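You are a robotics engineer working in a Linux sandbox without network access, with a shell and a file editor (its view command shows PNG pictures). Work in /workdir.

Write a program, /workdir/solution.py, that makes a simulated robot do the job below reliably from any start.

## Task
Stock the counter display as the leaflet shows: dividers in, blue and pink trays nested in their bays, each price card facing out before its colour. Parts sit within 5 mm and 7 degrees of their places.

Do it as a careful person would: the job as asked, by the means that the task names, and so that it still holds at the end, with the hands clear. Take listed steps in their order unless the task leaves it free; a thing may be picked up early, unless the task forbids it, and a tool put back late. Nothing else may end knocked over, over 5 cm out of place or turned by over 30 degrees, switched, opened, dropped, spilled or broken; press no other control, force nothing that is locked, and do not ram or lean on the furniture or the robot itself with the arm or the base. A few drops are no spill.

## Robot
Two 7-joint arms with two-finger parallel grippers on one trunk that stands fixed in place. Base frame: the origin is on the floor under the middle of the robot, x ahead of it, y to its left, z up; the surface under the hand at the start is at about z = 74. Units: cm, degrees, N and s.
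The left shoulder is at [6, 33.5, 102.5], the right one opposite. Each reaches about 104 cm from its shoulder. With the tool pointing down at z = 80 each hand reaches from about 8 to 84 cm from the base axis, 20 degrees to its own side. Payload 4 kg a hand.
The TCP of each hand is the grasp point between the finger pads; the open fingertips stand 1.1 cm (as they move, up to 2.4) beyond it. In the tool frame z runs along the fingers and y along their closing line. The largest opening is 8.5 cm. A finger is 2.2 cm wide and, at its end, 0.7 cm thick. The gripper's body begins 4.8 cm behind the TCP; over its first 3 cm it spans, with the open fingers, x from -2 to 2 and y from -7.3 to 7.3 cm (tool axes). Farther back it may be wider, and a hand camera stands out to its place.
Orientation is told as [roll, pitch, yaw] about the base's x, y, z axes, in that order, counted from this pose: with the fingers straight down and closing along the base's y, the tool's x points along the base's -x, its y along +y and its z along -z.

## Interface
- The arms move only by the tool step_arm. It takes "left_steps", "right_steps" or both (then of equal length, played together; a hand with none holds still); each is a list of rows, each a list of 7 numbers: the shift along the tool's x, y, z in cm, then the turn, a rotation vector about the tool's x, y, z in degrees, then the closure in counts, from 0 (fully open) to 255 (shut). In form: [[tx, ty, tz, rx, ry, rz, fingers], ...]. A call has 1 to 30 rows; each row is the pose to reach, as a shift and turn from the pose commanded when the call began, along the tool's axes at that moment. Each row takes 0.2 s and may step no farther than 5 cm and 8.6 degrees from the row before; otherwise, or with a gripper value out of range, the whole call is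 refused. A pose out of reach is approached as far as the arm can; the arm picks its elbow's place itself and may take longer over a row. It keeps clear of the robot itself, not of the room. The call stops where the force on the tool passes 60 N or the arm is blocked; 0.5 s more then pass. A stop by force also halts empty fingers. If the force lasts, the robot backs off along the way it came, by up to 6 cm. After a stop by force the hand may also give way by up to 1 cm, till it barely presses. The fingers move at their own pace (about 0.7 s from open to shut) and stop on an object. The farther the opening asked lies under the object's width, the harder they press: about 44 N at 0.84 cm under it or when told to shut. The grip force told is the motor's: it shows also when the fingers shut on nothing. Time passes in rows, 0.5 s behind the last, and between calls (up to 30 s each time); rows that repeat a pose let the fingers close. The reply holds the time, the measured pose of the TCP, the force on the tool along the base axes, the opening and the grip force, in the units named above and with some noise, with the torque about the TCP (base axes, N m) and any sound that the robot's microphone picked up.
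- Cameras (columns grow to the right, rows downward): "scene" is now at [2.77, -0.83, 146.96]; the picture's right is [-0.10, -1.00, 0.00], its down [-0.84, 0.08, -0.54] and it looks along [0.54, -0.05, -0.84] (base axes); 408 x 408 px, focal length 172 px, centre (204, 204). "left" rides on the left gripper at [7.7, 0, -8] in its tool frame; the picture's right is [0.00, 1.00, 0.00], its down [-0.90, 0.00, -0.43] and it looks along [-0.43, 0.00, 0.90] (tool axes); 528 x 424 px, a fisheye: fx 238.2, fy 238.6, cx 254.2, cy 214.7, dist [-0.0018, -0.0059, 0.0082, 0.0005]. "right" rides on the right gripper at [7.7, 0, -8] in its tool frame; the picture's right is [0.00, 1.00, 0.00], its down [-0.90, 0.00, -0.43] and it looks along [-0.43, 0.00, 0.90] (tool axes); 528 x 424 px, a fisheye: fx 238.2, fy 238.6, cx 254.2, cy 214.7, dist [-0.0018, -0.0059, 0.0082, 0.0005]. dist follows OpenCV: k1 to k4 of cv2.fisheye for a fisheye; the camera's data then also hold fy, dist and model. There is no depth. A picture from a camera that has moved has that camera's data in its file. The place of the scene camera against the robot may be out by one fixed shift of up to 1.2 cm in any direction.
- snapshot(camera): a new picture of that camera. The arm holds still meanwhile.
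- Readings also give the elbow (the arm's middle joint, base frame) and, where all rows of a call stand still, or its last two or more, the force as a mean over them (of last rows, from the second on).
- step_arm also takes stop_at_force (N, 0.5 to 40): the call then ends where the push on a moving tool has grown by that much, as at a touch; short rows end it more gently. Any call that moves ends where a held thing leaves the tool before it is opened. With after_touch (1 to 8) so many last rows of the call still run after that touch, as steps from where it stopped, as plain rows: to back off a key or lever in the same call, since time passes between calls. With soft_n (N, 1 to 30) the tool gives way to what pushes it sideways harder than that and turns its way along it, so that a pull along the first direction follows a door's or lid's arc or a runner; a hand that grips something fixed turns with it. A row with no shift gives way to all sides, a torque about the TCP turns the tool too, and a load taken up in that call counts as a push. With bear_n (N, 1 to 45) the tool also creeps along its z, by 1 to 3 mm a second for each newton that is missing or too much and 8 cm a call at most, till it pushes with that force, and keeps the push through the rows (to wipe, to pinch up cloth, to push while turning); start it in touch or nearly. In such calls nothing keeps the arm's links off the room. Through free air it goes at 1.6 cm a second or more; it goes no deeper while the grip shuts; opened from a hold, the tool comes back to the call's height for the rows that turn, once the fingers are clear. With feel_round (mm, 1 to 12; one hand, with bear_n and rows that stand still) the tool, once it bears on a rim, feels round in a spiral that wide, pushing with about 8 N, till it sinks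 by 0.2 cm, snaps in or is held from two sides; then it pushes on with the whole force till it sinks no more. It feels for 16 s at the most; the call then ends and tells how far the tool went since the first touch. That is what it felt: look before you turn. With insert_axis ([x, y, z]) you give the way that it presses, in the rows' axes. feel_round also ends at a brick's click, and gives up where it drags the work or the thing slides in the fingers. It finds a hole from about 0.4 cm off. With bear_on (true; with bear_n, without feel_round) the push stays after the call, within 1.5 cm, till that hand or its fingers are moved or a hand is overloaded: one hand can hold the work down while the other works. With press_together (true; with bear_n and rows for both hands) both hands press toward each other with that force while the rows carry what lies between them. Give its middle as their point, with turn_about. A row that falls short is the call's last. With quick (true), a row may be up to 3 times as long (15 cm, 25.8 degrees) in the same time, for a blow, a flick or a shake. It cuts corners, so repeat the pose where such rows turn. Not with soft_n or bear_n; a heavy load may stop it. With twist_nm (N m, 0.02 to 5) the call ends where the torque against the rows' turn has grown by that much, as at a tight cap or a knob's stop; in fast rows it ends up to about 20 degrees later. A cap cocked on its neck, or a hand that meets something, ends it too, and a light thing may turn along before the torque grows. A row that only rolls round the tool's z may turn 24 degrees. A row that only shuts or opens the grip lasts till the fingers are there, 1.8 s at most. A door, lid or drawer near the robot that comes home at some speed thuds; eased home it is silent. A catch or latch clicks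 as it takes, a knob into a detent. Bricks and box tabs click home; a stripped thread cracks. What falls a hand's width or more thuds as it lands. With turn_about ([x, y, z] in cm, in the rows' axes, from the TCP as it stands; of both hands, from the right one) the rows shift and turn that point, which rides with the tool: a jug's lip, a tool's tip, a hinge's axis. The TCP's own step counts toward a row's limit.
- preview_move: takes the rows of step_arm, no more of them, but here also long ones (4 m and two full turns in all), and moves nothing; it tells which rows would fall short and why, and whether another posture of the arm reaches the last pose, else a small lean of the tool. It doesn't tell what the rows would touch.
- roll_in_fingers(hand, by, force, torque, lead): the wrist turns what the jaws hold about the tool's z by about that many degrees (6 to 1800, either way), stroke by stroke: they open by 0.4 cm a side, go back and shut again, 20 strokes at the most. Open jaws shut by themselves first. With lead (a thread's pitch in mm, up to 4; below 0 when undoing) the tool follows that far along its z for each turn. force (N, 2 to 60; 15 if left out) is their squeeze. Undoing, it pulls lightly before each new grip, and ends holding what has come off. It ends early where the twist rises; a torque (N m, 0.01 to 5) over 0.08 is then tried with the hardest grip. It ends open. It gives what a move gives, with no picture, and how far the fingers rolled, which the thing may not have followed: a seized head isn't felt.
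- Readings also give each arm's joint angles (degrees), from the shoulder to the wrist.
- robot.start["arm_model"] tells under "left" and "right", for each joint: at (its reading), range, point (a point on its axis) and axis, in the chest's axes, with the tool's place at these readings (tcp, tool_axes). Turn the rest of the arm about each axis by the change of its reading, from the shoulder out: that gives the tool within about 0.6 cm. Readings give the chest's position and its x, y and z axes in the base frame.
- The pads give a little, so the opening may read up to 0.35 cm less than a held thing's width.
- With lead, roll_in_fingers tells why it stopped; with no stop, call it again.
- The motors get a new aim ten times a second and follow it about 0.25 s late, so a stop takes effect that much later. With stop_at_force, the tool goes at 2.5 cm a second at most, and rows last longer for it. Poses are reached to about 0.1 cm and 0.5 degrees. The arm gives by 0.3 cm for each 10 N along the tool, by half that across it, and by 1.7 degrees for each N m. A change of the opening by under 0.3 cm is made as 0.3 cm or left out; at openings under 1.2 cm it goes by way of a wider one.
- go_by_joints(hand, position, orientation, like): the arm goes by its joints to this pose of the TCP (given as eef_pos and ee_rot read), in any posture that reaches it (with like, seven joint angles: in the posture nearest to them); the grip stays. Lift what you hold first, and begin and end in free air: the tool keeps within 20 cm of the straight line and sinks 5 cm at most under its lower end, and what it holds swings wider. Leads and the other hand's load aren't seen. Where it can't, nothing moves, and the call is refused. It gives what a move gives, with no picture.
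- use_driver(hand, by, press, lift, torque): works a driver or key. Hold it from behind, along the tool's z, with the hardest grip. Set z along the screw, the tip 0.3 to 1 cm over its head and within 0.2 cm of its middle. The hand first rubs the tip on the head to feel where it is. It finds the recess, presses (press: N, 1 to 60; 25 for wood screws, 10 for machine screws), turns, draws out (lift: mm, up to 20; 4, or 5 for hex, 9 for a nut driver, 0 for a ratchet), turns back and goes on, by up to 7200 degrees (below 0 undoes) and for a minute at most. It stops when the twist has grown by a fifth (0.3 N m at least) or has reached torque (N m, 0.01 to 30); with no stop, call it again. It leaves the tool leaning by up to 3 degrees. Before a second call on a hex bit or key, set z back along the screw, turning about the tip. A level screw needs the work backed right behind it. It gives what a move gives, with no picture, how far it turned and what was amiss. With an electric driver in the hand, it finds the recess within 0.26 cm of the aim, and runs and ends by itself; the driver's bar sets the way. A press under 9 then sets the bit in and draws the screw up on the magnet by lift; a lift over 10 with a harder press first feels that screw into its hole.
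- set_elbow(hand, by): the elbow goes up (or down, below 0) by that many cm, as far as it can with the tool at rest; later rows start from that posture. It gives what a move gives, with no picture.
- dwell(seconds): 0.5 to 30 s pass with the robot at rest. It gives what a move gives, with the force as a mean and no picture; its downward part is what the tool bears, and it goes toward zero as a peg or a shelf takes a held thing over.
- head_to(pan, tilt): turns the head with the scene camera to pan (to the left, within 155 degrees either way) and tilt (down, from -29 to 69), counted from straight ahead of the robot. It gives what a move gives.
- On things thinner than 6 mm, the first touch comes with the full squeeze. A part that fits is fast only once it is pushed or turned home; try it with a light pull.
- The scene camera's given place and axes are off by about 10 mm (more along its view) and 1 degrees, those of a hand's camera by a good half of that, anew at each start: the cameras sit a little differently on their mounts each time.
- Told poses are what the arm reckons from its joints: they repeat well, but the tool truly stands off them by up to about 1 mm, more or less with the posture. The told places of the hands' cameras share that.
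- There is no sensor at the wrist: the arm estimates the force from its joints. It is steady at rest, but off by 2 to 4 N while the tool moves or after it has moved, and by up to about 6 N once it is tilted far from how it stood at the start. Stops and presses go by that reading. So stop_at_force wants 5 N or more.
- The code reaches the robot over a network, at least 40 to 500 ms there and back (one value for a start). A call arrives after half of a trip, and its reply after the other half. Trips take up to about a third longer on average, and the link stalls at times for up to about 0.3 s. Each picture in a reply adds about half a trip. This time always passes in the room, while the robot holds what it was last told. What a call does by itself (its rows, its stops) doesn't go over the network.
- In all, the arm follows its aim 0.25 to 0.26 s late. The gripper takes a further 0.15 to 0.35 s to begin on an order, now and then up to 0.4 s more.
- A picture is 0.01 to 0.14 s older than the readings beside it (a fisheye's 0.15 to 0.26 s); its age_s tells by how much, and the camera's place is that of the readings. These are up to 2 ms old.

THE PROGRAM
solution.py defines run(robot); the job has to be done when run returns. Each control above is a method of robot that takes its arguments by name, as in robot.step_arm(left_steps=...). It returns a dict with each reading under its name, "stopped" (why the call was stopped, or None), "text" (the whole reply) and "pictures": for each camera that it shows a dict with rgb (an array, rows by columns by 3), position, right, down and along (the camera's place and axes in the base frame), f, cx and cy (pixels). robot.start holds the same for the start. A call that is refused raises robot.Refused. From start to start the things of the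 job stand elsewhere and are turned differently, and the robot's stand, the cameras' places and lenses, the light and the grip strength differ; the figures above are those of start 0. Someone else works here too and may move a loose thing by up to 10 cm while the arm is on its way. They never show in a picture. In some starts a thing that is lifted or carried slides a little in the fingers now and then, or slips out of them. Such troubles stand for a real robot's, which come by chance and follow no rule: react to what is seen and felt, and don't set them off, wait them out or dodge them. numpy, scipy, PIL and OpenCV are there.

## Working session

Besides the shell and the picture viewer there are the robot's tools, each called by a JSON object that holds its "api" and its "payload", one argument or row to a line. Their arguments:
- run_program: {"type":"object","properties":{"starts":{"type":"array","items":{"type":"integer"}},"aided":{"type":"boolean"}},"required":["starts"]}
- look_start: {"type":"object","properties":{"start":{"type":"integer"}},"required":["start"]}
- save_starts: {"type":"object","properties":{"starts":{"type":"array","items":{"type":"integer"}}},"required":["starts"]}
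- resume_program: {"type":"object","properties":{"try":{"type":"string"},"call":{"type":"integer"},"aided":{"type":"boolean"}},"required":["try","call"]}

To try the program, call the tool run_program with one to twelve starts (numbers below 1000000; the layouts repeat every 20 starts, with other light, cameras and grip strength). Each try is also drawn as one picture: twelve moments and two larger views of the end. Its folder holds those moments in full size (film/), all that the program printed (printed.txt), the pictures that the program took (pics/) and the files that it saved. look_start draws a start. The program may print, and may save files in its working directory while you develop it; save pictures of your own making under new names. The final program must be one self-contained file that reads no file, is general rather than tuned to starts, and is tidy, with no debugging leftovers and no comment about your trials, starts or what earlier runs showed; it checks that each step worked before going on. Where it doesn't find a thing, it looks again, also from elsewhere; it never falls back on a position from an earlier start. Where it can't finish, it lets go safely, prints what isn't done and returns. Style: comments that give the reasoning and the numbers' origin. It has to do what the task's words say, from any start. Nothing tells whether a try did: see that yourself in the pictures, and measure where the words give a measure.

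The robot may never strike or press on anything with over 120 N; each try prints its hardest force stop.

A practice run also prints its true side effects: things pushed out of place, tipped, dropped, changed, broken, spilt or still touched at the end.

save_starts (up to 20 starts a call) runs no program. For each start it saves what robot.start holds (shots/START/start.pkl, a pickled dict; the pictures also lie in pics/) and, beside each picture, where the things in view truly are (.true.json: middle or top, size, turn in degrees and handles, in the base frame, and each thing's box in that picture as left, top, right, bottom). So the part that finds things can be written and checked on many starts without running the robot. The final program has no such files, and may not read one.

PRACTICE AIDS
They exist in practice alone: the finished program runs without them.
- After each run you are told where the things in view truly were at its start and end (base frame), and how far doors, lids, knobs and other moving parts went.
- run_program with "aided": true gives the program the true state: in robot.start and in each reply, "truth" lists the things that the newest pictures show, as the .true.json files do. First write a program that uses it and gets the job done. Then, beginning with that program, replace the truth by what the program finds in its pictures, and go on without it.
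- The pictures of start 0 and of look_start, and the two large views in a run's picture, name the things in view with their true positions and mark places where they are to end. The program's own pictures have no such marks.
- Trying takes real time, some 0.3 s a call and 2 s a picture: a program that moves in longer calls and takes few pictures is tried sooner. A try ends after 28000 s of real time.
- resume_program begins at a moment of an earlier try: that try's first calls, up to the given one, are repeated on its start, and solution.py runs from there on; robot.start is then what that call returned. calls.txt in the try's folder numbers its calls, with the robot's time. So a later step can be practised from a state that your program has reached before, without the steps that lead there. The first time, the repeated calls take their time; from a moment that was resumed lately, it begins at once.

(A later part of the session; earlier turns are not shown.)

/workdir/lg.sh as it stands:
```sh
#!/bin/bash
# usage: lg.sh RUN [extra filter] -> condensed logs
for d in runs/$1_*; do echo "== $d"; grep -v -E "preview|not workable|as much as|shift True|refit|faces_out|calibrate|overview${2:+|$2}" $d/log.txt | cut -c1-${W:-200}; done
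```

```bash
cd /workdir && cat src/h_survey.py src/c_models.py
```

```text
# ---------------------------------------------------------------- looking at the table

STEADY = [0.04] * 3 + [0.05] * 3        # scatter of a hand camera's pose from one posture to the next
OVERVIEWS = [((30, 16, 90), (55, 42, 35), (62, 30, 160), (32, 45, 180)),        # x, y and yaw for the left hand
             ((45, 10, 200), (68, 18, 120), (45, 55, 90), (28, 32, 40))]
BLOCK_PLAY = (0.8, 0.8, 0.03, 0.05, 0.05, 5)
TUMBLE_PLAY = (0.5, 0.5, 0.5, 5, 5, 5)
DOUBTFUL, FOUND, SURE = 0.35, 0.65, 0.85        # shares of a part's edges that pictures confirm; true fits mostly reach 0.8


def steady(views):
    return [Free(STEADY, [view]) for view in views]


class Survey(Room):
    """Finds the things and keeps track of them."""

    def __init__(self, robot):
        super().__init__(robot)
        self.places = leaflet_steps()
        self.kinds = list(dict.fromkeys(place.kind for place in self.places))
        self.cards = [kind for kind in self.kinds if isinstance(kind, Card)]
        self.display, self.lost = None, []

    def parts(self, kind=None):
        return [body for body in self.bodies if isinstance(body, Part) and kind in (None, body.kind)]

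    def loose(self, kind=None):
        return [part for part in self.parts(kind) if not part.place]

    def fallen(self, part):
        """Whether a part is tilted (by over 14 degrees) or rests on something."""
        return part.T[2, 2] < 0.97 or abs(part.T[2, 3] - self.table - part.kind.stands) > 0.6

    def missing(self, kind):
        return sum(place.kind is kind for place in self.places) - len(self.parts(kind))

    def look(self, arm):
        view = arm.look()
        view.hiding = [each.gripper() for each in self.arms]
        return view

    def look_from(self, arm, poses):
        """Pictures from those of the poses that the arm has a clear way to."""
        views = []
        for T in poses:
            try:
                self.travel(arm, arm.drawn_in(T, 2.7))
                views.append(self.look(arm))
            except NoWay:
                continue
        return views

    def aside(self, arm):
        """Where an idle hand leaves the display and most of the table to the other one."""
        middle = self.display.T[1, 3] if self.display else 0.0
        return tool_pose((30, arm.side * max(44, 45 + arm.side * middle), HIGH), 120 * arm.side)

    def rest(self, arm):
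        if norm(six(inv(self.aside(arm)) @ arm.tool)) > 2:
            try:
                self.travel(arm, self.aside(arm))
            except NoWay:
                arm.unwind()
                self.travel(arm, self.aside(arm))

    def rest_both(self):
        """From their resting places the arms have the most ways open."""
        for arm in self.arms:
            self.rest(arm)

    def overview(self, stops):
        views = []
        for arm in self.arms:
            arm.asked = 8.5
            if arm.flipped():
                arm.unwind()
            views += self.look_from(arm, [tool_pose((x, y * arm.side, HIGH), yaw * arm.side) for x, y, yaw in stops])
        return views

    def nearer(self, point):
        """The hand that is nearer to a point; the other one makes room."""
        arm = min(self.arms, key=lambda each: norm(point - each.shoulder))
        self.rest(self.other(arm))
        return arm

    def close_ups(self, point, distance=30, turns=(-75, 75, 180), lean=0):
        """Pictures of a spot from several sides."""
        arm = self.nearer(point)
        arm.asked = 8.5
        outward = bearing(point - arm.shoulder)
        return self.look_from(arm, [aimed(point, distance, outward + turn, lean) for turn in turns])

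    def calibrate(self, views):
        """Finds the display's pose and the true mounts of both hand cameras (up to 1.6 cm off) in one fit.

        Returns for each hand the share of the display's edges that a typical view of it confirms.
        """
        mounts = [Free((0.5, 0.5, 0.9, 0.6, 0.6, 0.6), [view for view in views if view.arm is arm]) for arm in self.arms]
        for arm, mount in zip(self.arms, mounts):
            mount.value = six(arm.mount)
        stand = Free((1.5, 1.5, 0.1, 0.01, 0.01, 4), [self.display])
        stand.value[2] = self.display.T[2, 3] - self.table
        fit(views, [self.display], [], [*mounts, stand, *steady(views)], (20, 8, 3))
        for arm, mount in zip(self.arms, mounts):
            arm.mount = pose(mount.value[:3], mount.value[3:])
        for view in views:
            view.T = view.told @ view.arm.mount
        return [np.median([agreement([view], self.display, []) for view in mount.things] or 0) for mount in mounts]

    def find_display(self):
        """Finds the display from above, then pictures it from all sides for the calibration. Returns all views."""
        views = []
        for stops in OVERVIEWS:
            views += self.overview(stops)
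            for _, T in candidates(views, [("grey", DECK, 9.8, 14.5)], self.table, range(-88, 89, 4))[:1]:
                self.display = Body(DISPLAY, T, "display")
            if self.display and max(self.calibrate(views)) > 0.5:
                break
        else:
            raise Trouble("the display was not found")
        self.top = Body(TOP, self.display.T @ flat(-29, 70, 0), "table")        # roughly; it is fitted later
        self.bodies = [self.display, self.top, Body(STAND, np.eye(4), "stand")]
        # Turning about the fingers shows the camera's offset across them, a leaning view the offset along them.
        for yaws in ((290, 200, 110, 20), (245, 155, 65), (270, 180, 90, 0)):
            x, y, z = self.display.T[:3, 3]
            for arm in self.arms:
                views += self.look_from(arm, [aimed((x - 3, y, z + 3), 34, 270 * arm.side, 33),
                                              *(tool_pose((x - 2, y, z + 18), yaw * arm.side) for yaw in yaws)])
                self.rest(arm)
            if min(self.calibrate(views)) > 0.75:
                self.table = self.display.T[2, 3]
                return views
        raise Trouble("the cameras could not be calibrated")

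    def find_fixtures(self, views):
        """Finds the table's edges, and the leaflet and the carton, which only have to be kept clear of."""
        self.top.T[2, 3] = self.table
        fit(views, [self.top], self.bodies, [Free((2, 2, 0.01, 0.01, 0.01, 1), [self.top])], (20, 8, 3))
        behind, yaws = ((self.display.T[0, 3] + 12, TABLE_AREA[0][1]), TABLE_AREA[1]), range(-20, 21, 2)
        for _, T in candidates(views, [("any", 0.3, 4, 21)], self.table, yaws, behind, ((0, 1), (0, -1), (-1, 0)))[:1]:
            leaflet = Body(LEAFLET, T, "leaflet")
            fit(views, [leaflet], self.bodies, [Free((1, 1, 0.01, 0.01, 0.01, 3), [leaflet])], (8, 4))
            self.bodies.append(leaflet)
        top = [("any", 0.3, 7, 9.5), ("wood", 11, 7, 9.5)]
        for _, T in candidates(views, top, self.table, yaws[::2], behind, ((0, 1), (-1, 0)))[:1]:
            self.bodies.append(Body(CARTON, T, "carton"))

    def refit(self, body, views, play, reaches=(8, 4, 3)):
        """Fits one body to the views. Returns the share of its edges that they confirm."""
        fit(views, [body], self.bodies, [Free(play, [body]), *steady(views)], reaches)
        for view in views:
            view.T = view.told @ view.arm.mount
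        return agreement(views, body, self.bodies)

    def spots(self, views, patches, yaws, near=None):
        """Likely poses for a thing, on the whole table or near a pose, and over 1.5 cm from what is known."""
        x, y = (self.display.T if near is None else near)[:2, 3]
        area = ((x - 31, x + 31), (y - 66, y + 66)) if near is None else ((x - 8, x + 8), (y - 8, y + 8))
        found = candidates(views, patches, self.table, yaws, area)
        return (T for _, T in found if self.gaps(apply(T, [[(0, 0, 1)]]), 1.5, [self.top])[0] > 0)

    def tinted(self, card, views, side, height):
        """How much of its tint a card shows across this height on its face (side -1) or its back; 0.15 if that is unseen."""
        points = apply(card.T, [(0.1 * side, y, height + z) for y in (-2, -1, 0, 1, 2) for z in (-0.35, 0, 0.35)])
        facing = [view for view in views if side * unit(view.T[:3, 3] - points[7]) @ card.T[:3, 0] > 0.1]
        return tint_map(facing, card.kind.tint, points[None]).mean() if facing else 0.15

    def faces_out(self, card, views):
        """Whether the card is the right way round: its back has its tint all over, its face only at the top."""
        return self.tinted(card, views, -1, 2.35) < self.tinted(card, views, 1, 2.35)

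    def head_lead(self, card, views):
        """Positive if the card's face shows its coloured band at the top, negative if at the bottom, 0 if it is unseen."""
        return self.tinted(card, views, -1, 3.95) - self.tinted(card, views, -1, 0.65)

    def sunk(self, part):
        return max(0.0, self.table - apply(part.T, part.shape.outline)[:, 2].min())

    def confirm(self, part, views, play, reaches=(8, 4, 3)):
        """Like refit, but halves the share if the fit has ended on another part (nested trays are 0.6 cm apart) or
        within the table, which would hide the edges that do not agree."""
        share = self.refit(part, views, play, reaches)
        gaps = [abs(other.middle() - part.middle()) for other in self.parts(part.kind) if other is not part]
        return share / 2 if any((gap < (1.5, 1.5, 0.35)).all() for gap in gaps) or self.sunk(part) > 0.4 else share

    def find(self, kind, views, guesses):
        """Adds parts of this kind at those guesses that the views confirm; a doubtful one gets a closer look."""
        for T in itertools.islice(guesses, 8):
            part, nearest = Part(kind, T), sorted(views, key=lambda view: norm((view.T - T)[:3, 3]))[:8]
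            share = self.confirm(part, nearest, kind.play)
            if isinstance(kind, Card) and not self.faces_out(part, nearest):
                part.T = part.T @ flat(0, 0, 0, 180)
                share = self.confirm(part, nearest, kind.play)
            if DOUBTFUL < share < FOUND:
                share = self.confirm(part, self.close_ups(part.middle(), 27, (-50, 50, 130)), kind.play) + 0.1
            if share > FOUND:
                self.bodies.append(part)
            if not self.missing(kind):
                return

    def find_cards(self, views):
        """The cards are too small to be found from high up, so their wooden block is sought and pictured closely."""
        self.bodies = [body for body in self.bodies if body.shape is not BLOCK]
        wood, yaws = [("wood", 2, 3.8, 3.8)], range(-45, 45, 6)
        for spot in itertools.islice(self.spots(views, wood, yaws), 3):
            close = self.close_ups(apply(spot, (0, 0, 3)), 25)
            blocks = [Body(BLOCK, T @ flat(0, 0, 0, turn), "block")
                      for T in itertools.islice(self.spots(close, wood, yaws, spot), 1) for turn in (-6, 6, 84, 96)]
            shares = [self.refit(block, close, BLOCK_PLAY, (12, 6, 3)) for block in blocks]
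            if max(shares, default=0) > DOUBTFUL:
                block = blocks[np.argmax(shares)]
                self.bodies.append(block)
                for T in (block.T @ flat(x, 0, Card.stands) for x in (-2.5, 2.5)):
                    band = apply(T, [[(0, y, z) for y in (-2, -1, 0, 1, 2) for z in (3.6, 4.0, 4.4)]])
                    for kind in self.cards:
                        if self.missing(kind) and tint_map(close, kind.tint, band).mean() > 0.04:
                            self.find(kind, close, [T])
                return

    def find_all(self, views):
        """Looks for every part that is not known, and again from other places if some are still missing."""
        for stops in (None, *OVERVIEWS[::-1]):
            if stops and any(self.missing(kind) for kind in self.kinds):
                views = self.overview(stops)
            for kind in self.kinds:
                if kind not in self.cards and self.missing(kind):
                    self.find(kind, views, self.spots(views, kind.patches, kind.yaws))
            if any(self.missing(kind) for kind in self.cards):
                self.find_cards(views)

    def hone(self, part, views, T):
        """Fits a part in any attitude, from pose T and, while in doubt, from round the best fit. Returns (share, pose)."""
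        share, middle = 0.0, part.shape.middle
        for tries, guess in enumerate([np.zeros(6), *RANDOM.normal(size=(12, 6)) * TUMBLE_PLAY]):
            part.T = T @ pose(middle + guess[:3], guess[3:]) @ pose(-middle)
            part.T = raised(part.T, self.sunk(part))
            found = self.confirm(part, views, TUMBLE_PLAY, (12, 6, 3))
            if found > share:
                share, T = found, part.T
            if share > SURE or (share < DOUBTFUL and tries > 1):
                break
        return share, T

    def locate(self, part, views):
        """Adds a part that has come to rest in any attitude near its last pose, if the best of several fits finds it."""
        last, fits = part.T, []
        for by_colour in (True, False, True, True):
            guess = tumbled(views, part.shape, self.bodies, np.array([*last[:2, 3], self.table])) if by_colour else last
            fits.append(self.hone(part, views, guess))
            fits.append(self.hone(part, views, fits[-1][1] @ part.kind.flip))
            if max(share for share, _ in fits) > SURE:
                break
        share, part.T = max(fits, key=lambda entry: entry[0])
        if share > DOUBTFUL:
            views = [*self.close_ups(part.middle(), 25, (-50, 50, 130)), *views]
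            share, part.T = self.hone(part, views, part.T)
        if share < FOUND:
            part.T = last
            return
        if part.kind in self.cards:
            if not self.faces_out(part, views):
                part.T = part.T @ flat(0, 0, 0, 180)
            # A card that lies face down is taken to have toppled about its lower edge; that is checked once it is held.
            if self.head_lead(part, views) + 0.02 * part.T[:3, 1] @ last[:3, 1] < 0:
                part.T = part.T @ part.kind.flip
            self.refit(part, views, TUMBLE_PLAY)
        self.bodies.append(part)

    def review(self, point):
        """Looks a spot over. What is no longer there is sought nearby in any attitude, then upright on the whole table."""
        point = np.array([*point[:2], self.table + 3])
        views = self.close_ups(point, 30, RANDOM.uniform(-20, 20) + np.array([-75, 75, 180]))
        near = [body for body in self.bodies if norm(body.middle() - point) < 18]
        for part in self.loose():
            last, play = part.T, TUMBLE_PLAY if self.fallen(part) else part.kind.play
            if part in near and self.confirm(part, views, play, (12, 6, 3)) < FOUND:
                part.T = last
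                self.bodies.remove(part)
                self.lost.append(part)
        if any(body.shape is BLOCK and self.refit(body, views, BLOCK_PLAY) < DOUBTFUL for body in near):
            self.find_cards(views)
        for part in self.lost * min(len(self.lost), 2):     # one that lies against another fits better once that is known
            if self.missing(part.kind) and part not in self.bodies:
                self.locate(part, views)
        self.find_all(views)
        self.lost = [part for part in self.lost if self.missing(part.kind) and part not in self.bodies]
        self.rest_both()


# ---------------------------------------------------------------- the things (sizes measured in close-up pictures)

DECK, RAIL = 2.2, 3.4       # heights of the display's deck and of its slotted rails
SLOTS = (-12.8, 0.0, 12.8)
BAYS = {"blue": 6.4, "pink": -6.4}      # the leaflet has blue on the left, as seen from the front
CHANNEL_X, CHANNEL_FLOOR, CHANNEL_TOP = -10.06, 0.6, 2.76       # where the cards stand
NEST = 0.6                  # rise from one nested tray to the next


def display_shape():
    """Origin under the middle of the deck, x toward the header."""
    wall, rail, channel = (165, 163, 158), (105, 105, 108), (75, 75, 78)
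    width = (-14.5, 14.5)
    header = box((9.6, 9.85), width, (0, 10), wall)
    solids = [box((-9.6, 9.6), width, (0, DECK), TINTS["grey"]), box((-9.85, -9.6), width, (0, RAIL), wall), header,
              box((9.58, 9.6), (-14.3, 14.3), (7.1, 9.9), TINTS["green"])]
    ends = [-14.5, *(y + side * 0.35 for y in SLOTS for side in (-1, 1)), 14.5]
    solids += [box(xs, ys, (DECK, RAIL), rail) for xs in ((-9.6, -8.5), (8.5, 9.6)) for ys in zip(ends[::2], ends[1::2])]
    for y in BAYS.values():
        solids.append(box((-10.45, -9.85), (y - 2.5, y + 2.5), (0.2, 1.03), channel))
        for side in (-1, 1):
            solids += [box((-10.3, -9.85), (y + side * 3.13, y + side * 3.31), (0.2, CHANNEL_TOP), channel),
                       box((-10.45, -10.3), (y + side * 2.5, y + side * 3.31), (0.2, CHANNEL_TOP), channel)]
    return Shape(solids, 0.6, [box((-10.45, 9.85), width, (0, RAIL), wall), header])


def divider_shape():
    """Origin under the middle of the foot, x along the plate."""
    outline = (9.45, 0), (9.45, 4), (9.15, 4.7), (8.45, 5)
    plate = Solid([(side * x, y, z) for side in (-1, 1) for y in (-0.15, 0.15) for x, z in outline], (205, 203, 198))
    return Shape([plate, box((-7.5, 7.5), (-0.9, 0.9), (0, 0.2), (170, 168, 162))], 0.45)


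def tray_shape(tint):
    """Origin under the middle of the floor, x along the tray. The walls slope by 28 degrees up to a bead."""
    colour = np.array(TINTS[tint])
    solids = [box((-5.8, 5.8), (-3.36, 3.36), (0, 0.15), colour)]
    ring = [(1, 1), (-1, 1), (-1, -1), (1, -1)]
    for pair in zip(ring, ring[1:] + ring[:1]):
        solids += [Solid([(sx * (x - d), sy * (y - d), z) for sx, sy in pair for d in (0, 0.2)
                          for x, y, z in ((5.8, 3.36, 0), (7.7, 5.2, 3.6))], colour),
                   Solid([(sx * (7.75 - d), sy * (5.25 - d), z) for sx, sy in pair for d in (0, 0.3) for z in (3.4, 3.7)],
                         1.1 * colour)]
    outline = (5.8, 3.36, 0), (7.8, 5.3, 3.4), (7.8, 5.3, 3.7)
    return Shape(solids, 0.6, [Solid([(sx * x, sy * y, z) for sx, sy in ring for x, y, z in outline], colour)])


def card_shape(tint):
    """Origin in the middle of the lower edge; the printed face looks along -x and is cream below a coloured band."""
    body = box((-0.08, 0.08), (-2.85, 2.85), (0, 4.6), 1.1 * np.array(TINTS[tint]))
    return Shape([body], 0.25, paint=[box((-0.09, -0.08), (-2.85, 2.85), (0, 3.24), (230, 218, 195))])


def block_shape():
    """The wooden stand of the cards, with two slots across x."""
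    wood, width = TINTS["wood"], (-3.75, 3.75)
    ribs = [box((x + side * 0.16, x + side * 1.35), width, (0.8, 2), wood) for x in (-2.5, 2.5) for side in (-1, 1)]
    return Shape([box((-3.85, 3.85), width, (0, 0.8), wood), *ribs], 0.5, [box((-3.85, 3.85), width, (0, 2), wood)])


def table_shape():
    """The table, which stands in a corner of the room. Origin at the top's free corner, at the front left."""
    top, floor = ((0, 70), (-140, 0)), box((-200, 70), (-140, 200), (-75, -74), (190, 165, 145))
    walls = [box((-60, 90), (-170, -138), (0, 99), UNKNOWN), box((72, 90), (-170, 30), (0, 99), UNKNOWN)]
    return Shape([box(*top, (-2.5, -0.1), TINTS["table"])], 2.0, [box(*top, (-74, 0), UNKNOWN), *walls], [floor, *walls])


DISPLAY, BLOCK, TOP = display_shape(), block_shape(), table_shape()
LEAFLET = Shape([Solid([(x + d, y, z) for d in (0, 0.3) for y in (-21, 21) for x, z in ((-4, 0), (9.7, 26.4))],
                       (190, 186, 175))], 1.0)      # an A3 board that leans back by 28 degrees
CARTON = Shape([box((-7.5, 7.5), (-15, 9.5), (0, 13), UNKNOWN)], 3.0)       # oversize: it is only placed by its colour
STAND = Shape([box((-10, 15.5), (-45.5, 45.5), (70, 74), (60, 60, 65))], 50.0)      # the plate that bears the arms


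def gripper_shape(opening):
    """What the gripper hides from its own camera, in the tool frame. The tips draw back as the fingers open."""
    inner, tip = opening / 2, np.interp(opening, (0, 4, 8.5), (2.5, 2.3, 1.3))
    solids = [box((-3.8, 3.8), (-3.8, 3.8), (-9, -6.0), UNKNOWN)]
    for side in (-1, 1):
        pad = [(inner - 0.1, tip), (inner + 0.9, tip), (inner + 1.5, tip - 0.7), (inner + 1.5, tip - 4), (inner - 0.1, tip - 4)]
        links = [(inner, tip - 3.9), (inner + 3.1, tip - 4.1), (7.0, -6.8), (1, -8), (0.5 * inner, tip - 6.5)]
        solids += [Solid([(x, side * y, z) for x in (-half, half) for y, z in outline], UNKNOWN)
                   for outline, half in ((pad, 1.2), (links, 1.5))]
    return Shape(solids, 3.0)
```

```bash
cd /workdir && ls runs | tail -8; W=220 ./lg.sh 028 | sed -n '/start217/,$p' | tail -60
```

```text
023_start218
024_start210
025_start210
026_start210
027_start205
027_start217
028_start205
028_start217
== runs/028_start217
 80   147  choose (divider[23.34 -1.57 74.14 -0.13 -0.11 89.52], right, 25, place[  0.  -12.8   2.2], 3.83)
 90   168    !! INJECTED drop [] time: 168.1 | left_eef_pos: [30.02, 44.02, 108.07] | left_ee_rot: [-0.2, -0.2, 119.9] | left_contact_force: [-1.9, 0.5, 0.2] | left_mean force: [-1.93, 0.54, 0.18] | left_moment: [-0.03, 
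 90   168  carry_out RAISED Trouble('the divider slipped out of the fingers')
 90   168  recover place[  0.  -12.8   2.2]
 90   168    free_hand
 94   186    review [ 40.52 -15.8   76.58]
115   254      located divider [ 32.11 -10.94  76.6 ] up [-0.  0.  1.] 
127   289      located divider [30.16 -9.43 76.58] up [-0. -0.  1.] 
131   298  choose (divider[ 23.62  20.43  74.11  -0.06  -0.05 100.65], right, 25, place[  0.  -12.8   2.2], 4.35)
147   330    held: [-0.04  0.03 -0.04  0.   -0.12  0.02] D [ 0.01 -0.04  0.03 -0.04] share 0.97/0.88 fits 1  
150   333    held: [-0.04 -0.   -0.08 -0.    0.25  0.  ] D [ 0.02  0.02  0.04 -0.08] share 0.80/0.83 fits 1  
150   333    short 0.0
156   343      seated: [ 0.04  0.01  0.02  0.03  0.57 -0.22] D [-0.02  0.02 -0.06  0.03] share 0.93/0.88 fits 1  est [  0.05 -12.81   2.28]
156   343    filled [0.11 0.62]
156   343  choose RAISED Trouble('no divider can be taken')
156   343  recover place[0.  0.  2.2]
156   343    free_hand
161   358    review [ 32.11 -10.94  76.58]
173   383  choose RAISED Trouble('no divider can be taken')
173   383  recover place[0.  0.  2.2]
173   383    free_hand
173   383    review [ 32.11 -10.93  76.58]
185   408  choose RAISED Trouble('no divider can be taken')
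185   408  recover place[0.  0.  2.2]
185   408    free_hand
185   408    review [ 32.09 -10.94  76.58]
197   434  choose RAISED Trouble('no divider can be taken')
197   434  recover place[0.  0.  2.2]
197   434    free_hand
197   434    review [ 32.12 -10.93  76.58]
209   459  choose RAISED Trouble('no divider can be taken')
209   459  recover place[0.  0.  2.2]
209   459    free_hand
209   459    review [ 32.1  -10.95  76.58]
221   484  choose RAISED Trouble('no divider can be taken')
221   484  recover place[0.  0.  2.2]
221   484    free_hand
221   484    review [ 32.1  -10.95  76.58]
233   510  choose RAISED Trouble('no divider can be taken')
233   510  cpu 69.518697596
```

```bash
cd /workdir && cat src/f_room.py src/e_arm.py
```

```text
# ---------------------------------------------------------------- paths that keep clear

class Way:
    """A path up to a height, across and down again."""

    def __init__(self, arm, start, goal, height, spin, bow):
        above = [arm.drawn_in(raised(T, height - T[2, 3])) if height > T[2, 3] else T for T in (start, goal)]
        self.legs = [(start, above[0], 0, (0, 0, 0))] * (above[0] is not start) + [(*above, spin, bow)]
        self.legs += [(above[1], goal, 0, (0, 0, 0))] * (above[1] is not goal)

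    def poses(self, pace=1.0):
        """At pace 1 the rows are 3.5 cm and 8 degrees long, a little within what step_arm allows."""
        return [T for a, b, spin, bow in self.legs for T in line(a, b, 3.5 * pace, 8 * pace, spin, bow)]

    def sketch(self):
        """Few and long rows, for a preview."""
        return self.poses(7)


class Room:
    """The two arms and the things known to be on the table."""

    def __init__(self, robot):
        self.arms = [Arm(robot, "left"), Arm(robot, "right")]
        self.table = TABLE          # refined once the display has been measured
        self.bodies, self.top = [], None        # `top` is the table, as one of the bodies

    def other(self, arm):
        return self.arms[arm is self.arms[0]]

    def gaps(self, points, radii, ignore=()):
        """For each pose's spheres, the least distance to the table and the things on it."""
        gap = np.full(points.shape[:-1], np.inf)
        for body in self.bodies:
            if body not in ignore:
                local = apply(inv(body.T), points)
                for hull in body.shape.hulls:
                    gap = np.minimum(gap, (local @ hull.planes[:, :3].T + hull.planes[:, 3]).max(-1))
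        return (gap - radii).min(1)

    def hand_gaps(self, arm, poses, opening, ignore=(), elbows=None):
        return self.gaps(*arm.spheres(np.asarray(poses), opening, elbows), ignore)

    def arm_gaps(self, arm, poses, other_pose, elbows=None):
        """For each pose, the distance between the two arms, less 2 cm for elbows that have swung."""
        points, radii = arm.spheres(np.asarray(poses), 3.0, elbows)
        others, other_radii = self.other(arm).spheres(other_pose[None], 8.5)
        return (norm(points[:, :, None] - others[0], axis=-1) - radii[:, None] - other_radii).min((1, 2)) - 2

    def ways(self, arm, joints, start, goal, load=None, grasp=None, then=()):
        """Ways within the joints' range that keep 2 cm from everything (less only close to tight ends), the plainest first.

        `grasp` is the pose of the tool in the frame of the load; `then` are poses to go on to in straight lines.
        """
        opening, held = (max(arm.asked, 2.0), []) if load is None else (0.5, [load])

        def room_at(poses, elbows=None):
            gaps = np.minimum(self.hand_gaps(arm, poses, opening, held, elbows),
                              self.arm_gaps(arm, poses, self.other(arm).tool, elbows))
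            for body in held:
                gaps = np.minimum(gaps, self.gaps(carried(poses @ inv(grasp), body.shape.outline), 0, held))
            return gaps

        ends, low = room_at(np.array([start, goal])), min(start[2, 3], goal[2, 3])
        turn = wrap(yaw_and_tilt(goal)[0] - yaw_and_tilt(start)[0])
        onward = [T for a, b in zip([goal, *then], then) for T in line(a, b, 2)]
        # Joint 7 takes most of a turn about the vertical, and the shoulder up to 90 degrees.
        spins = [spin for spin in (0, 360, -360) if abs(joints[6] - arm.side * (turn + spin)) < 265]
        bows = [(0, 0, 0), (-10, 0, 0), (10, 0, 0), (0, 12 * arm.side, 0), (-20, 0, 0)]
        if held and isinstance(load.kind, Card):
            # A card could not be got out of a tray again, so it keeps to the bare strip 10 cm from the table's edge.
            bows.insert(0, (np.clip(self.top.T[0, 3] + 10 - (start + goal)[0, 3] / 2, -12, 12), 0, 0))
        for bow in bows:
            found = []
            # The lowest clear way and a high one are offered: height changes how the wrist winds.
            for spin, rises in itertools.product(spins, ((0, 2, 4, 6, 9, 13), (18, 24, 30))):
                for rise in rises:
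                    way = Way(arm, start, goal, low + rise, spin, bow)
                    fine = np.array(way.poses(0.6))
                    course = arm.follow(joints, [*fine, *onward])
                    near = [gap - 0.2 + 0.4 * norm(fine[:, :3, 3] - T[:3, 3], axis=1) for gap, T in zip(ends, (start, goal))]
                    if course and (room_at(fine, course[1][:len(fine)]) > np.minimum(2.0, np.minimum(*near))).all():
                        way.joints = course[0]
                        found.append((course[2] + len(fine) / 15 + rise / 6, way))
                        break
            yield from (way for _, way in sorted(found, key=lambda entry: entry[0]))

    def way_to(self, arm, goal, load=None, grasp=None, then=()):
        """The first clear way from here that the robot's own preview confirms."""
        for way in itertools.islice(self.ways(arm, arm.joints, arm.sent, goal, load, grasp, then), 6):
            if arm.reaches(way.sketch()):
                return way
        raise NoWay("no clear way for the %s hand" % arm.name)

    def travel(self, arm, goal, load=None, then=()):
        """Moves along a clear way and rests for two rows, since a picture is up to 0.26 s old.

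        Where a row falls short all the same, a new way is planned from there.
        """
        grasp = None if load is None else inv(load.T) @ arm.tool
        for as_planned in (load is not None, False, False):
            if not as_planned:
                arm.raise_elbow()
            try:
                way = self.way_to(arm, goal, load, grasp, then)
            except NoWay:
                if as_planned:
                    continue
                raise
            done = arm.play(way.poses(), hold=2)
            if load is not None:
                load.T = arm.tool @ inv(grasp)
                if not arm.holds():
                    raise Trouble("the %s slipped out of the fingers" % load.name)
            if done:
                return
            if arm.stopped:
                break
        raise Trouble("the %s hand did not get through" % arm.name)


# ---------------------------------------------------------------- arms

class Trouble(Exception):
    """A step did not go as planned."""


class NoWay(Trouble):
    """No path to a pose is both clear and within reach; nothing has moved."""


# The hand camera's told place in the tool frame; it looks 25.5 degrees toward the fingers.
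CAMERA = pose((7.7, 0, -8)) @ pose(turn=(0, -25.5, 0)) @ pose(turn=(0, 0, 90))
UPPER_ARM, FOREARM, WRIST = 42.1, 31.4, 31.0       # link lengths from the arm model; WRIST is joint 6 to the TCP
SPAN = UPPER_ARM + FOREARM                         # shoulder to wrist of the straight arm
HIGH = 108.0                                       # the hands pass over everything here; the leaflet's top is at 100.5
# Paths keep a little inside the joints' ends. Joint 3 also stays under 90 degrees and joint 6 keeps its sign:
# otherwise shoulder or wrist flip over, and the arm is left jammed against its ends.
JOINT_RANGE = np.array([(-150, 150), (-60, 120), (-85, 85), (6, 143), (-165, 165), (8, 115), (-172, 172)]).T


def tool_pose(xyz, yaw, lean=0.0):
    """Tool pose with the fingers down, turned by yaw, then leant so that the camera looks farther ahead."""
    return flat(*xyz, yaw) @ pose(turn=(0, -lean, 0)) @ DOWN


def aimed(target, distance, yaw, lean):
    """Tool pose that puts the target on the camera's axis at this distance."""
    T = tool_pose((0, 0, 0), yaw, lean)
    return shifted(T, np.asarray(target) - apply(T @ CAMERA, (0, 0, distance)))


def yaw_and_tilt(T):
    """Splits the tool's orientation into a turn about the vertical and a tilt in the turned axes."""
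    axis = np.cross([0, 0, -1], T[:3, 2])
    tilt = unit(axis) * np.degrees(np.arctan2(norm(axis), -T[2, 2]))
    yaw = heading(pose(turn=-tilt) @ T @ DOWN)
    return yaw, apply(flat(0, 0, 0, -yaw), tilt)


def line(start, goal, step=3.5, turn_step=8.0, spin=0, bow=(0, 0, 0)):
    """Rows from one pose to another, eased at both ends. A held thing that is level at both ends stays level.

    `spin` adds a full turn about the vertical and `bow` bends the line by that much at its middle.
    """
    (yaw0, tilt0), (yaw1, tilt1) = yaw_and_tilt(start), yaw_and_tilt(goal)
    turn, shift = wrap(yaw1 - yaw0) + spin, goal[:3, 3] - start[:3, 3]
    steps = max((norm(shift) + 2 * norm(bow)) / step, (abs(turn) + norm(tilt1 - tilt0)) / turn_step, 0.1)
    t = np.linspace(0, 1, 1 + int(np.ceil(1.3 * steps)))[1:, None]
    t -= 0.28 * np.sin(2 * np.pi * t) / (2 * np.pi)
    path = np.tile(np.eye(4), (len(t), 1, 1))
    path[:, :3, 3] = start[:3, 3] + t * shift + 4 * t * (1 - t) * bow
    path[:, :3, :3] = (Rotation.from_rotvec((yaw0 + t * turn) * [0, 0, 1], degrees=True)
                       * Rotation.from_rotvec(tilt0 + t * (tilt1 - tilt0), degrees=True)).as_matrix()
    return path @ DOWN


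def hand_spheres(opening):
    """Rows of x, y, z and radius that cover the hand in the tool frame, from the fingertips up to the wrist."""
    inner, tip = opening / 2, np.interp(opening, (0, 4, 8.5), (2.4, 2.2, 1.1))
    finger = [(x, inner + r, tip - back, r) for x in (-0.7, 0.7) for back, r in ((0.35, 0.4), (1.3, 0.65), (2.8, 0.65))]
    side = np.array([*finger, (0, inner + 2.1, tip - 4.9, 1.3), (0, 5.6, -6.6, 1.5), (5, 2.5, -15.5, 3)])
    middle = [(8.3, 0, -9.7, 2.4), (-4.2, 0, -9.9, 2.8), (0, 0, -9, 4), *((0, 0, -z, 4.8) for z in (14, 20, 26, WRIST))]
    return np.vstack([side, side * [1, -1, 1, 1], middle])


class Arm:
    def __init__(self, robot, name):
        self.robot, self.name = robot, name
        self.side = 1 if name == "left" else -1
        self.shoulder = np.array([6.0, 33.5 * self.side, 102.5])
        self.mount = np.eye(4)      # the camera's true place against its told one
        self.asked = 8.5            # the opening sent with each row
        model, chest = robot.start["arm_model"][name], robot.start["chest position"]
        self.zero, self.axes, self.pivots = np.array(model["at"]), unit(np.array(model["axis"])), np.add(model["point"], chest)
        self.zero_tool = pose(np.add(model["tcp"], chest))
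        self.zero_tool[:3, :3] = np.transpose(model["tool_axes"])
        self.twists = np.zeros((7, 4, 4))
        self.twists[:, :3, :3] = np.cross(np.eye(3), self.axes[:, None])
        self.twists[:, :3, 3] = np.cross(self.pivots, self.axes)
        self.read(robot.start)
        self.sent = self.tool       # the pose last commanded, which the rows count from

    def read(self, reply):
        self.tool = pose(reply[self.name + "_eef_pos"])
        self.tool[:3, :3] = Rotation.from_euler("xyz", reply[self.name + "_ee_rot"], degrees=True).as_matrix()
        self.tool = self.tool @ DOWN
        self.opening = reply[self.name + "_opening"]
        self.joints = np.array(reply[self.name + "_joint angles"])
        self.elbow = np.array(reply[self.name + "_elbow"])
        self.stopped = reply.get("stopped")

    def high_elbows(self, poses):
        """The wrist, and the elbow at its highest, for these tool poses."""
        wrist = poses[:, :3, 3] - WRIST * poses[:, :3, 2]
        span = norm(wrist - self.shoulder, axis=1, keepdims=True)
        along = (wrist - self.shoulder) / span
        rise = np.arccos(np.clip((span ** 2 + UPPER_ARM ** 2 - FOREARM ** 2) / (2 * UPPER_ARM * span), -1, 1))
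        up = unit([0, 0, 1] - along[:, 2:] * along)
        return wrist, self.shoulder + UPPER_ARM * (np.cos(rise) * along + np.sin(rise) * up)

    def strain(self, poses):
        """A quick cost that grows as poses near the arm's limits, with a high elbow; infinite if out of reach.

        Joint 4 folds to a span of 25 cm; `bend` is joint 6 and `twist` is joint 7.
        """
        poses = np.asarray(poses)
        wrist, elbow = self.high_elbows(poses)
        x, y, z = np.einsum("nij,ni->jn", poses[:, :3, :3], wrist - elbow)
        span, bend, twist = norm(wrist - self.shoulder, axis=1), *np.degrees(np.arctan2([np.hypot(x, y), abs(y)], [z, x]))
        spare = np.array([SPAN - span.max(), span.min() - 25, (118 - bend.max()) / 5])
        if spare.min() < 0:
            return np.inf
        return (2 / (spare + 0.05)).sum() + max(0, 25 - bend.min()) / 6 + max(0, twist.max() - 145) / 15

    def follow(self, joints, poses):
        """Predicts a path: the joints at its end, the elbow along it and a cost. None if it leaves the joints' range.

        The arm takes the least joint motion that moves the tool as asked; so reckoned, the joints come out within 2 degrees.
        """
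        low, high = np.minimum(JOINT_RANGE[0], joints - 1), np.maximum(JOINT_RANGE[1], joints + 1)
        spare, elbows = np.inf, []
        for T in poses:
            angles = np.radians(joints - self.zero)[:, None, None]
            turns = np.eye(4) + np.sin(angles) * self.twists + (1 - np.cos(angles)) * self.twists @ self.twists
            links = np.array(list(itertools.accumulate(turns, np.matmul)))
            tool = links[-1] @ self.zero_tool
            axes, pivots = (np.einsum("nij,nj->ni", links[:, :3, :3], each) for each in (self.axes, self.pivots))
            J = np.hstack([np.cross(axes, tool[:3, 3] - pivots - links[:, :3, 3]), axes]).T
            error = np.r_[T[:3, 3] - tool[:3, 3], np.cross(tool[:3, :3].T, T[:3, :3].T).sum(0) / 2]
            joints = joints + np.degrees(J.T @ np.linalg.solve(J @ J.T + 1e-6 * np.eye(6), error))
            spare = np.minimum(spare, np.minimum(joints - low, high - joints))
            if spare.min() < 0:
                return None
            elbows.append(pivots[3] + links[3, :3, 3])
        return joints, np.array(elbows), (15 / (spare + 3)).sum()

    def rows(self, poses):
        """The poses as rows. Their rotation vectors run on past half a turn, or the wrist would be wound back."""
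        closure = np.interp(self.asked, (0, 0.8, 1.9, 5.2, 8.5), (255, 230, 200, 100, 0))       # as measured
        rows = [np.zeros(7)]
        for T in poses:
            row = six(inv(self.sent) @ T)
            turns = row[3:] + 360 * np.arange(-2, 3)[:, None] * unit(row[3:])
            rows.append(np.r_[row[:3], turns[norm(turns - rows[-1][3:6], axis=1).argmin()], closure])
        return {self.name + "_steps": np.array(rows[1:]).tolist()}

    def reaches(self, poses):
        """Asks the robot whether the arm would get through these poses, from where it is now."""
        try:
            return "every row is in reach" in self.robot.preview_move(**self.rows(poses))["text"]
        except self.robot.Refused:
            return False

    def drawn_in(self, T, slack=1.7):
        """T, moved toward the shoulder on its level if it is out of reach."""
        out = T[:3, 3] - WRIST * T[:3, 2] - self.shoulder
        excess = max(0.0, norm(out[:2]) - np.sqrt((SPAN - slack) ** 2 - out[2] ** 2))
        return shifted(T, -excess * unit(out * [1, 1, 0]))

    def spheres(self, poses, opening, elbows=None):
        """Centres (poses x spheres x 3) and radii of spheres that cover the hand and the forearm."""
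        hand = hand_spheres(opening)
        wrist, elbow = self.high_elbows(poses)
        forearm = wrist[:, None] + np.linspace(0.2, 1, 5)[:, None] * ((elbow if elbows is None else elbows) - wrist)[:, None]
        return np.hstack([carried(poses, hand[:, :3]), forearm]), np.r_[hand[:, 3], [5.5] * 5]

    def play(self, poses, hold=0, **options):
        """Runs through tool poses, 30 to a call. False if the arm was stopped or fell short."""
        poses = [*poses, *[poses[-1]] * hold]
        for first in range(0, len(poses), 30):
            batch = poses[first:first + 30]
            try:
                reply = self.robot.step_arm(**self.rows(batch), **options)
            except self.robot.Refused as refusal:
                raise Trouble("a move was refused: %s" % refusal)
            self.read(reply)
            if reply["stopped"] or "out of reach" in reply["text"]:
                self.sent = self.tool
                return False
            # The pose reached scatters by 0.7 mm and 0.3 degrees about the commanded one, so small misses count in part.
            miss = six(inv(batch[-1]) @ self.tool)
            self.sent = batch[-1] @ pose(0.3 * miss[:3], 0.3 * miss[3:]) if norm(miss[:3]) < 0.25 else self.tool
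        return True

    def move(self, goal, step=3.5, hold=0, **options):
        return self.play(line(self.sent, goal, step), hold, **options)

    def grip(self, opening):
        self.asked = opening
        self.play([self.sent], hold=3)

    def raise_elbow(self):
        """The elbow drifts sideways from move to move; 0.6 cm under its top it has swung by about 12 degrees."""
        if self.high_elbows(self.tool[None])[1][0, 2] - self.elbow[2] > 0.6:
            try:
                self.read(self.robot.set_elbow(hand=self.name, by=30))
            except self.robot.Refused:
                pass        # ways are planned from the joints as they stand

    def flipped(self):
        """Whether shoulder or wrist are turned over, so that straight ways run into the joints' ends."""
        return abs(self.joints[0]) > 90 or self.joints[5] < 0

    def unwind(self):
        """Lifts the empty hand clear and takes the arm by its joints to a plain posture with a high elbow."""
        self.move(raised(self.sent, max(0.0, HIGH - self.sent[2, 3])))
        try:
            self.read(self.robot.go_by_joints(hand=self.name, position=[45, 27 * self.side, HIGH], orientation=[0, 0, 0],
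                                              like=[0, 20, -15, 85, 5, 80, 160]))
        except self.robot.Refused:
            return      # ways are planned from the joints as they stand
        self.sent = self.tool

    def holds(self):
        """The fingers read 0.17 cm on a card, 0.26 on a divider, 0.4 on a tray's rim and 0 on nothing."""
        return self.asked == 0 and 0.07 < self.opening < 0.8

    def gripper(self):
        return Body(gripper_shape(self.opening), self.tool)

    def look(self):
        view = View(self.robot.snapshot(camera=self.name)["pictures"][self.name], self)
        view.hiding = [self.gripper()]
        return view
```

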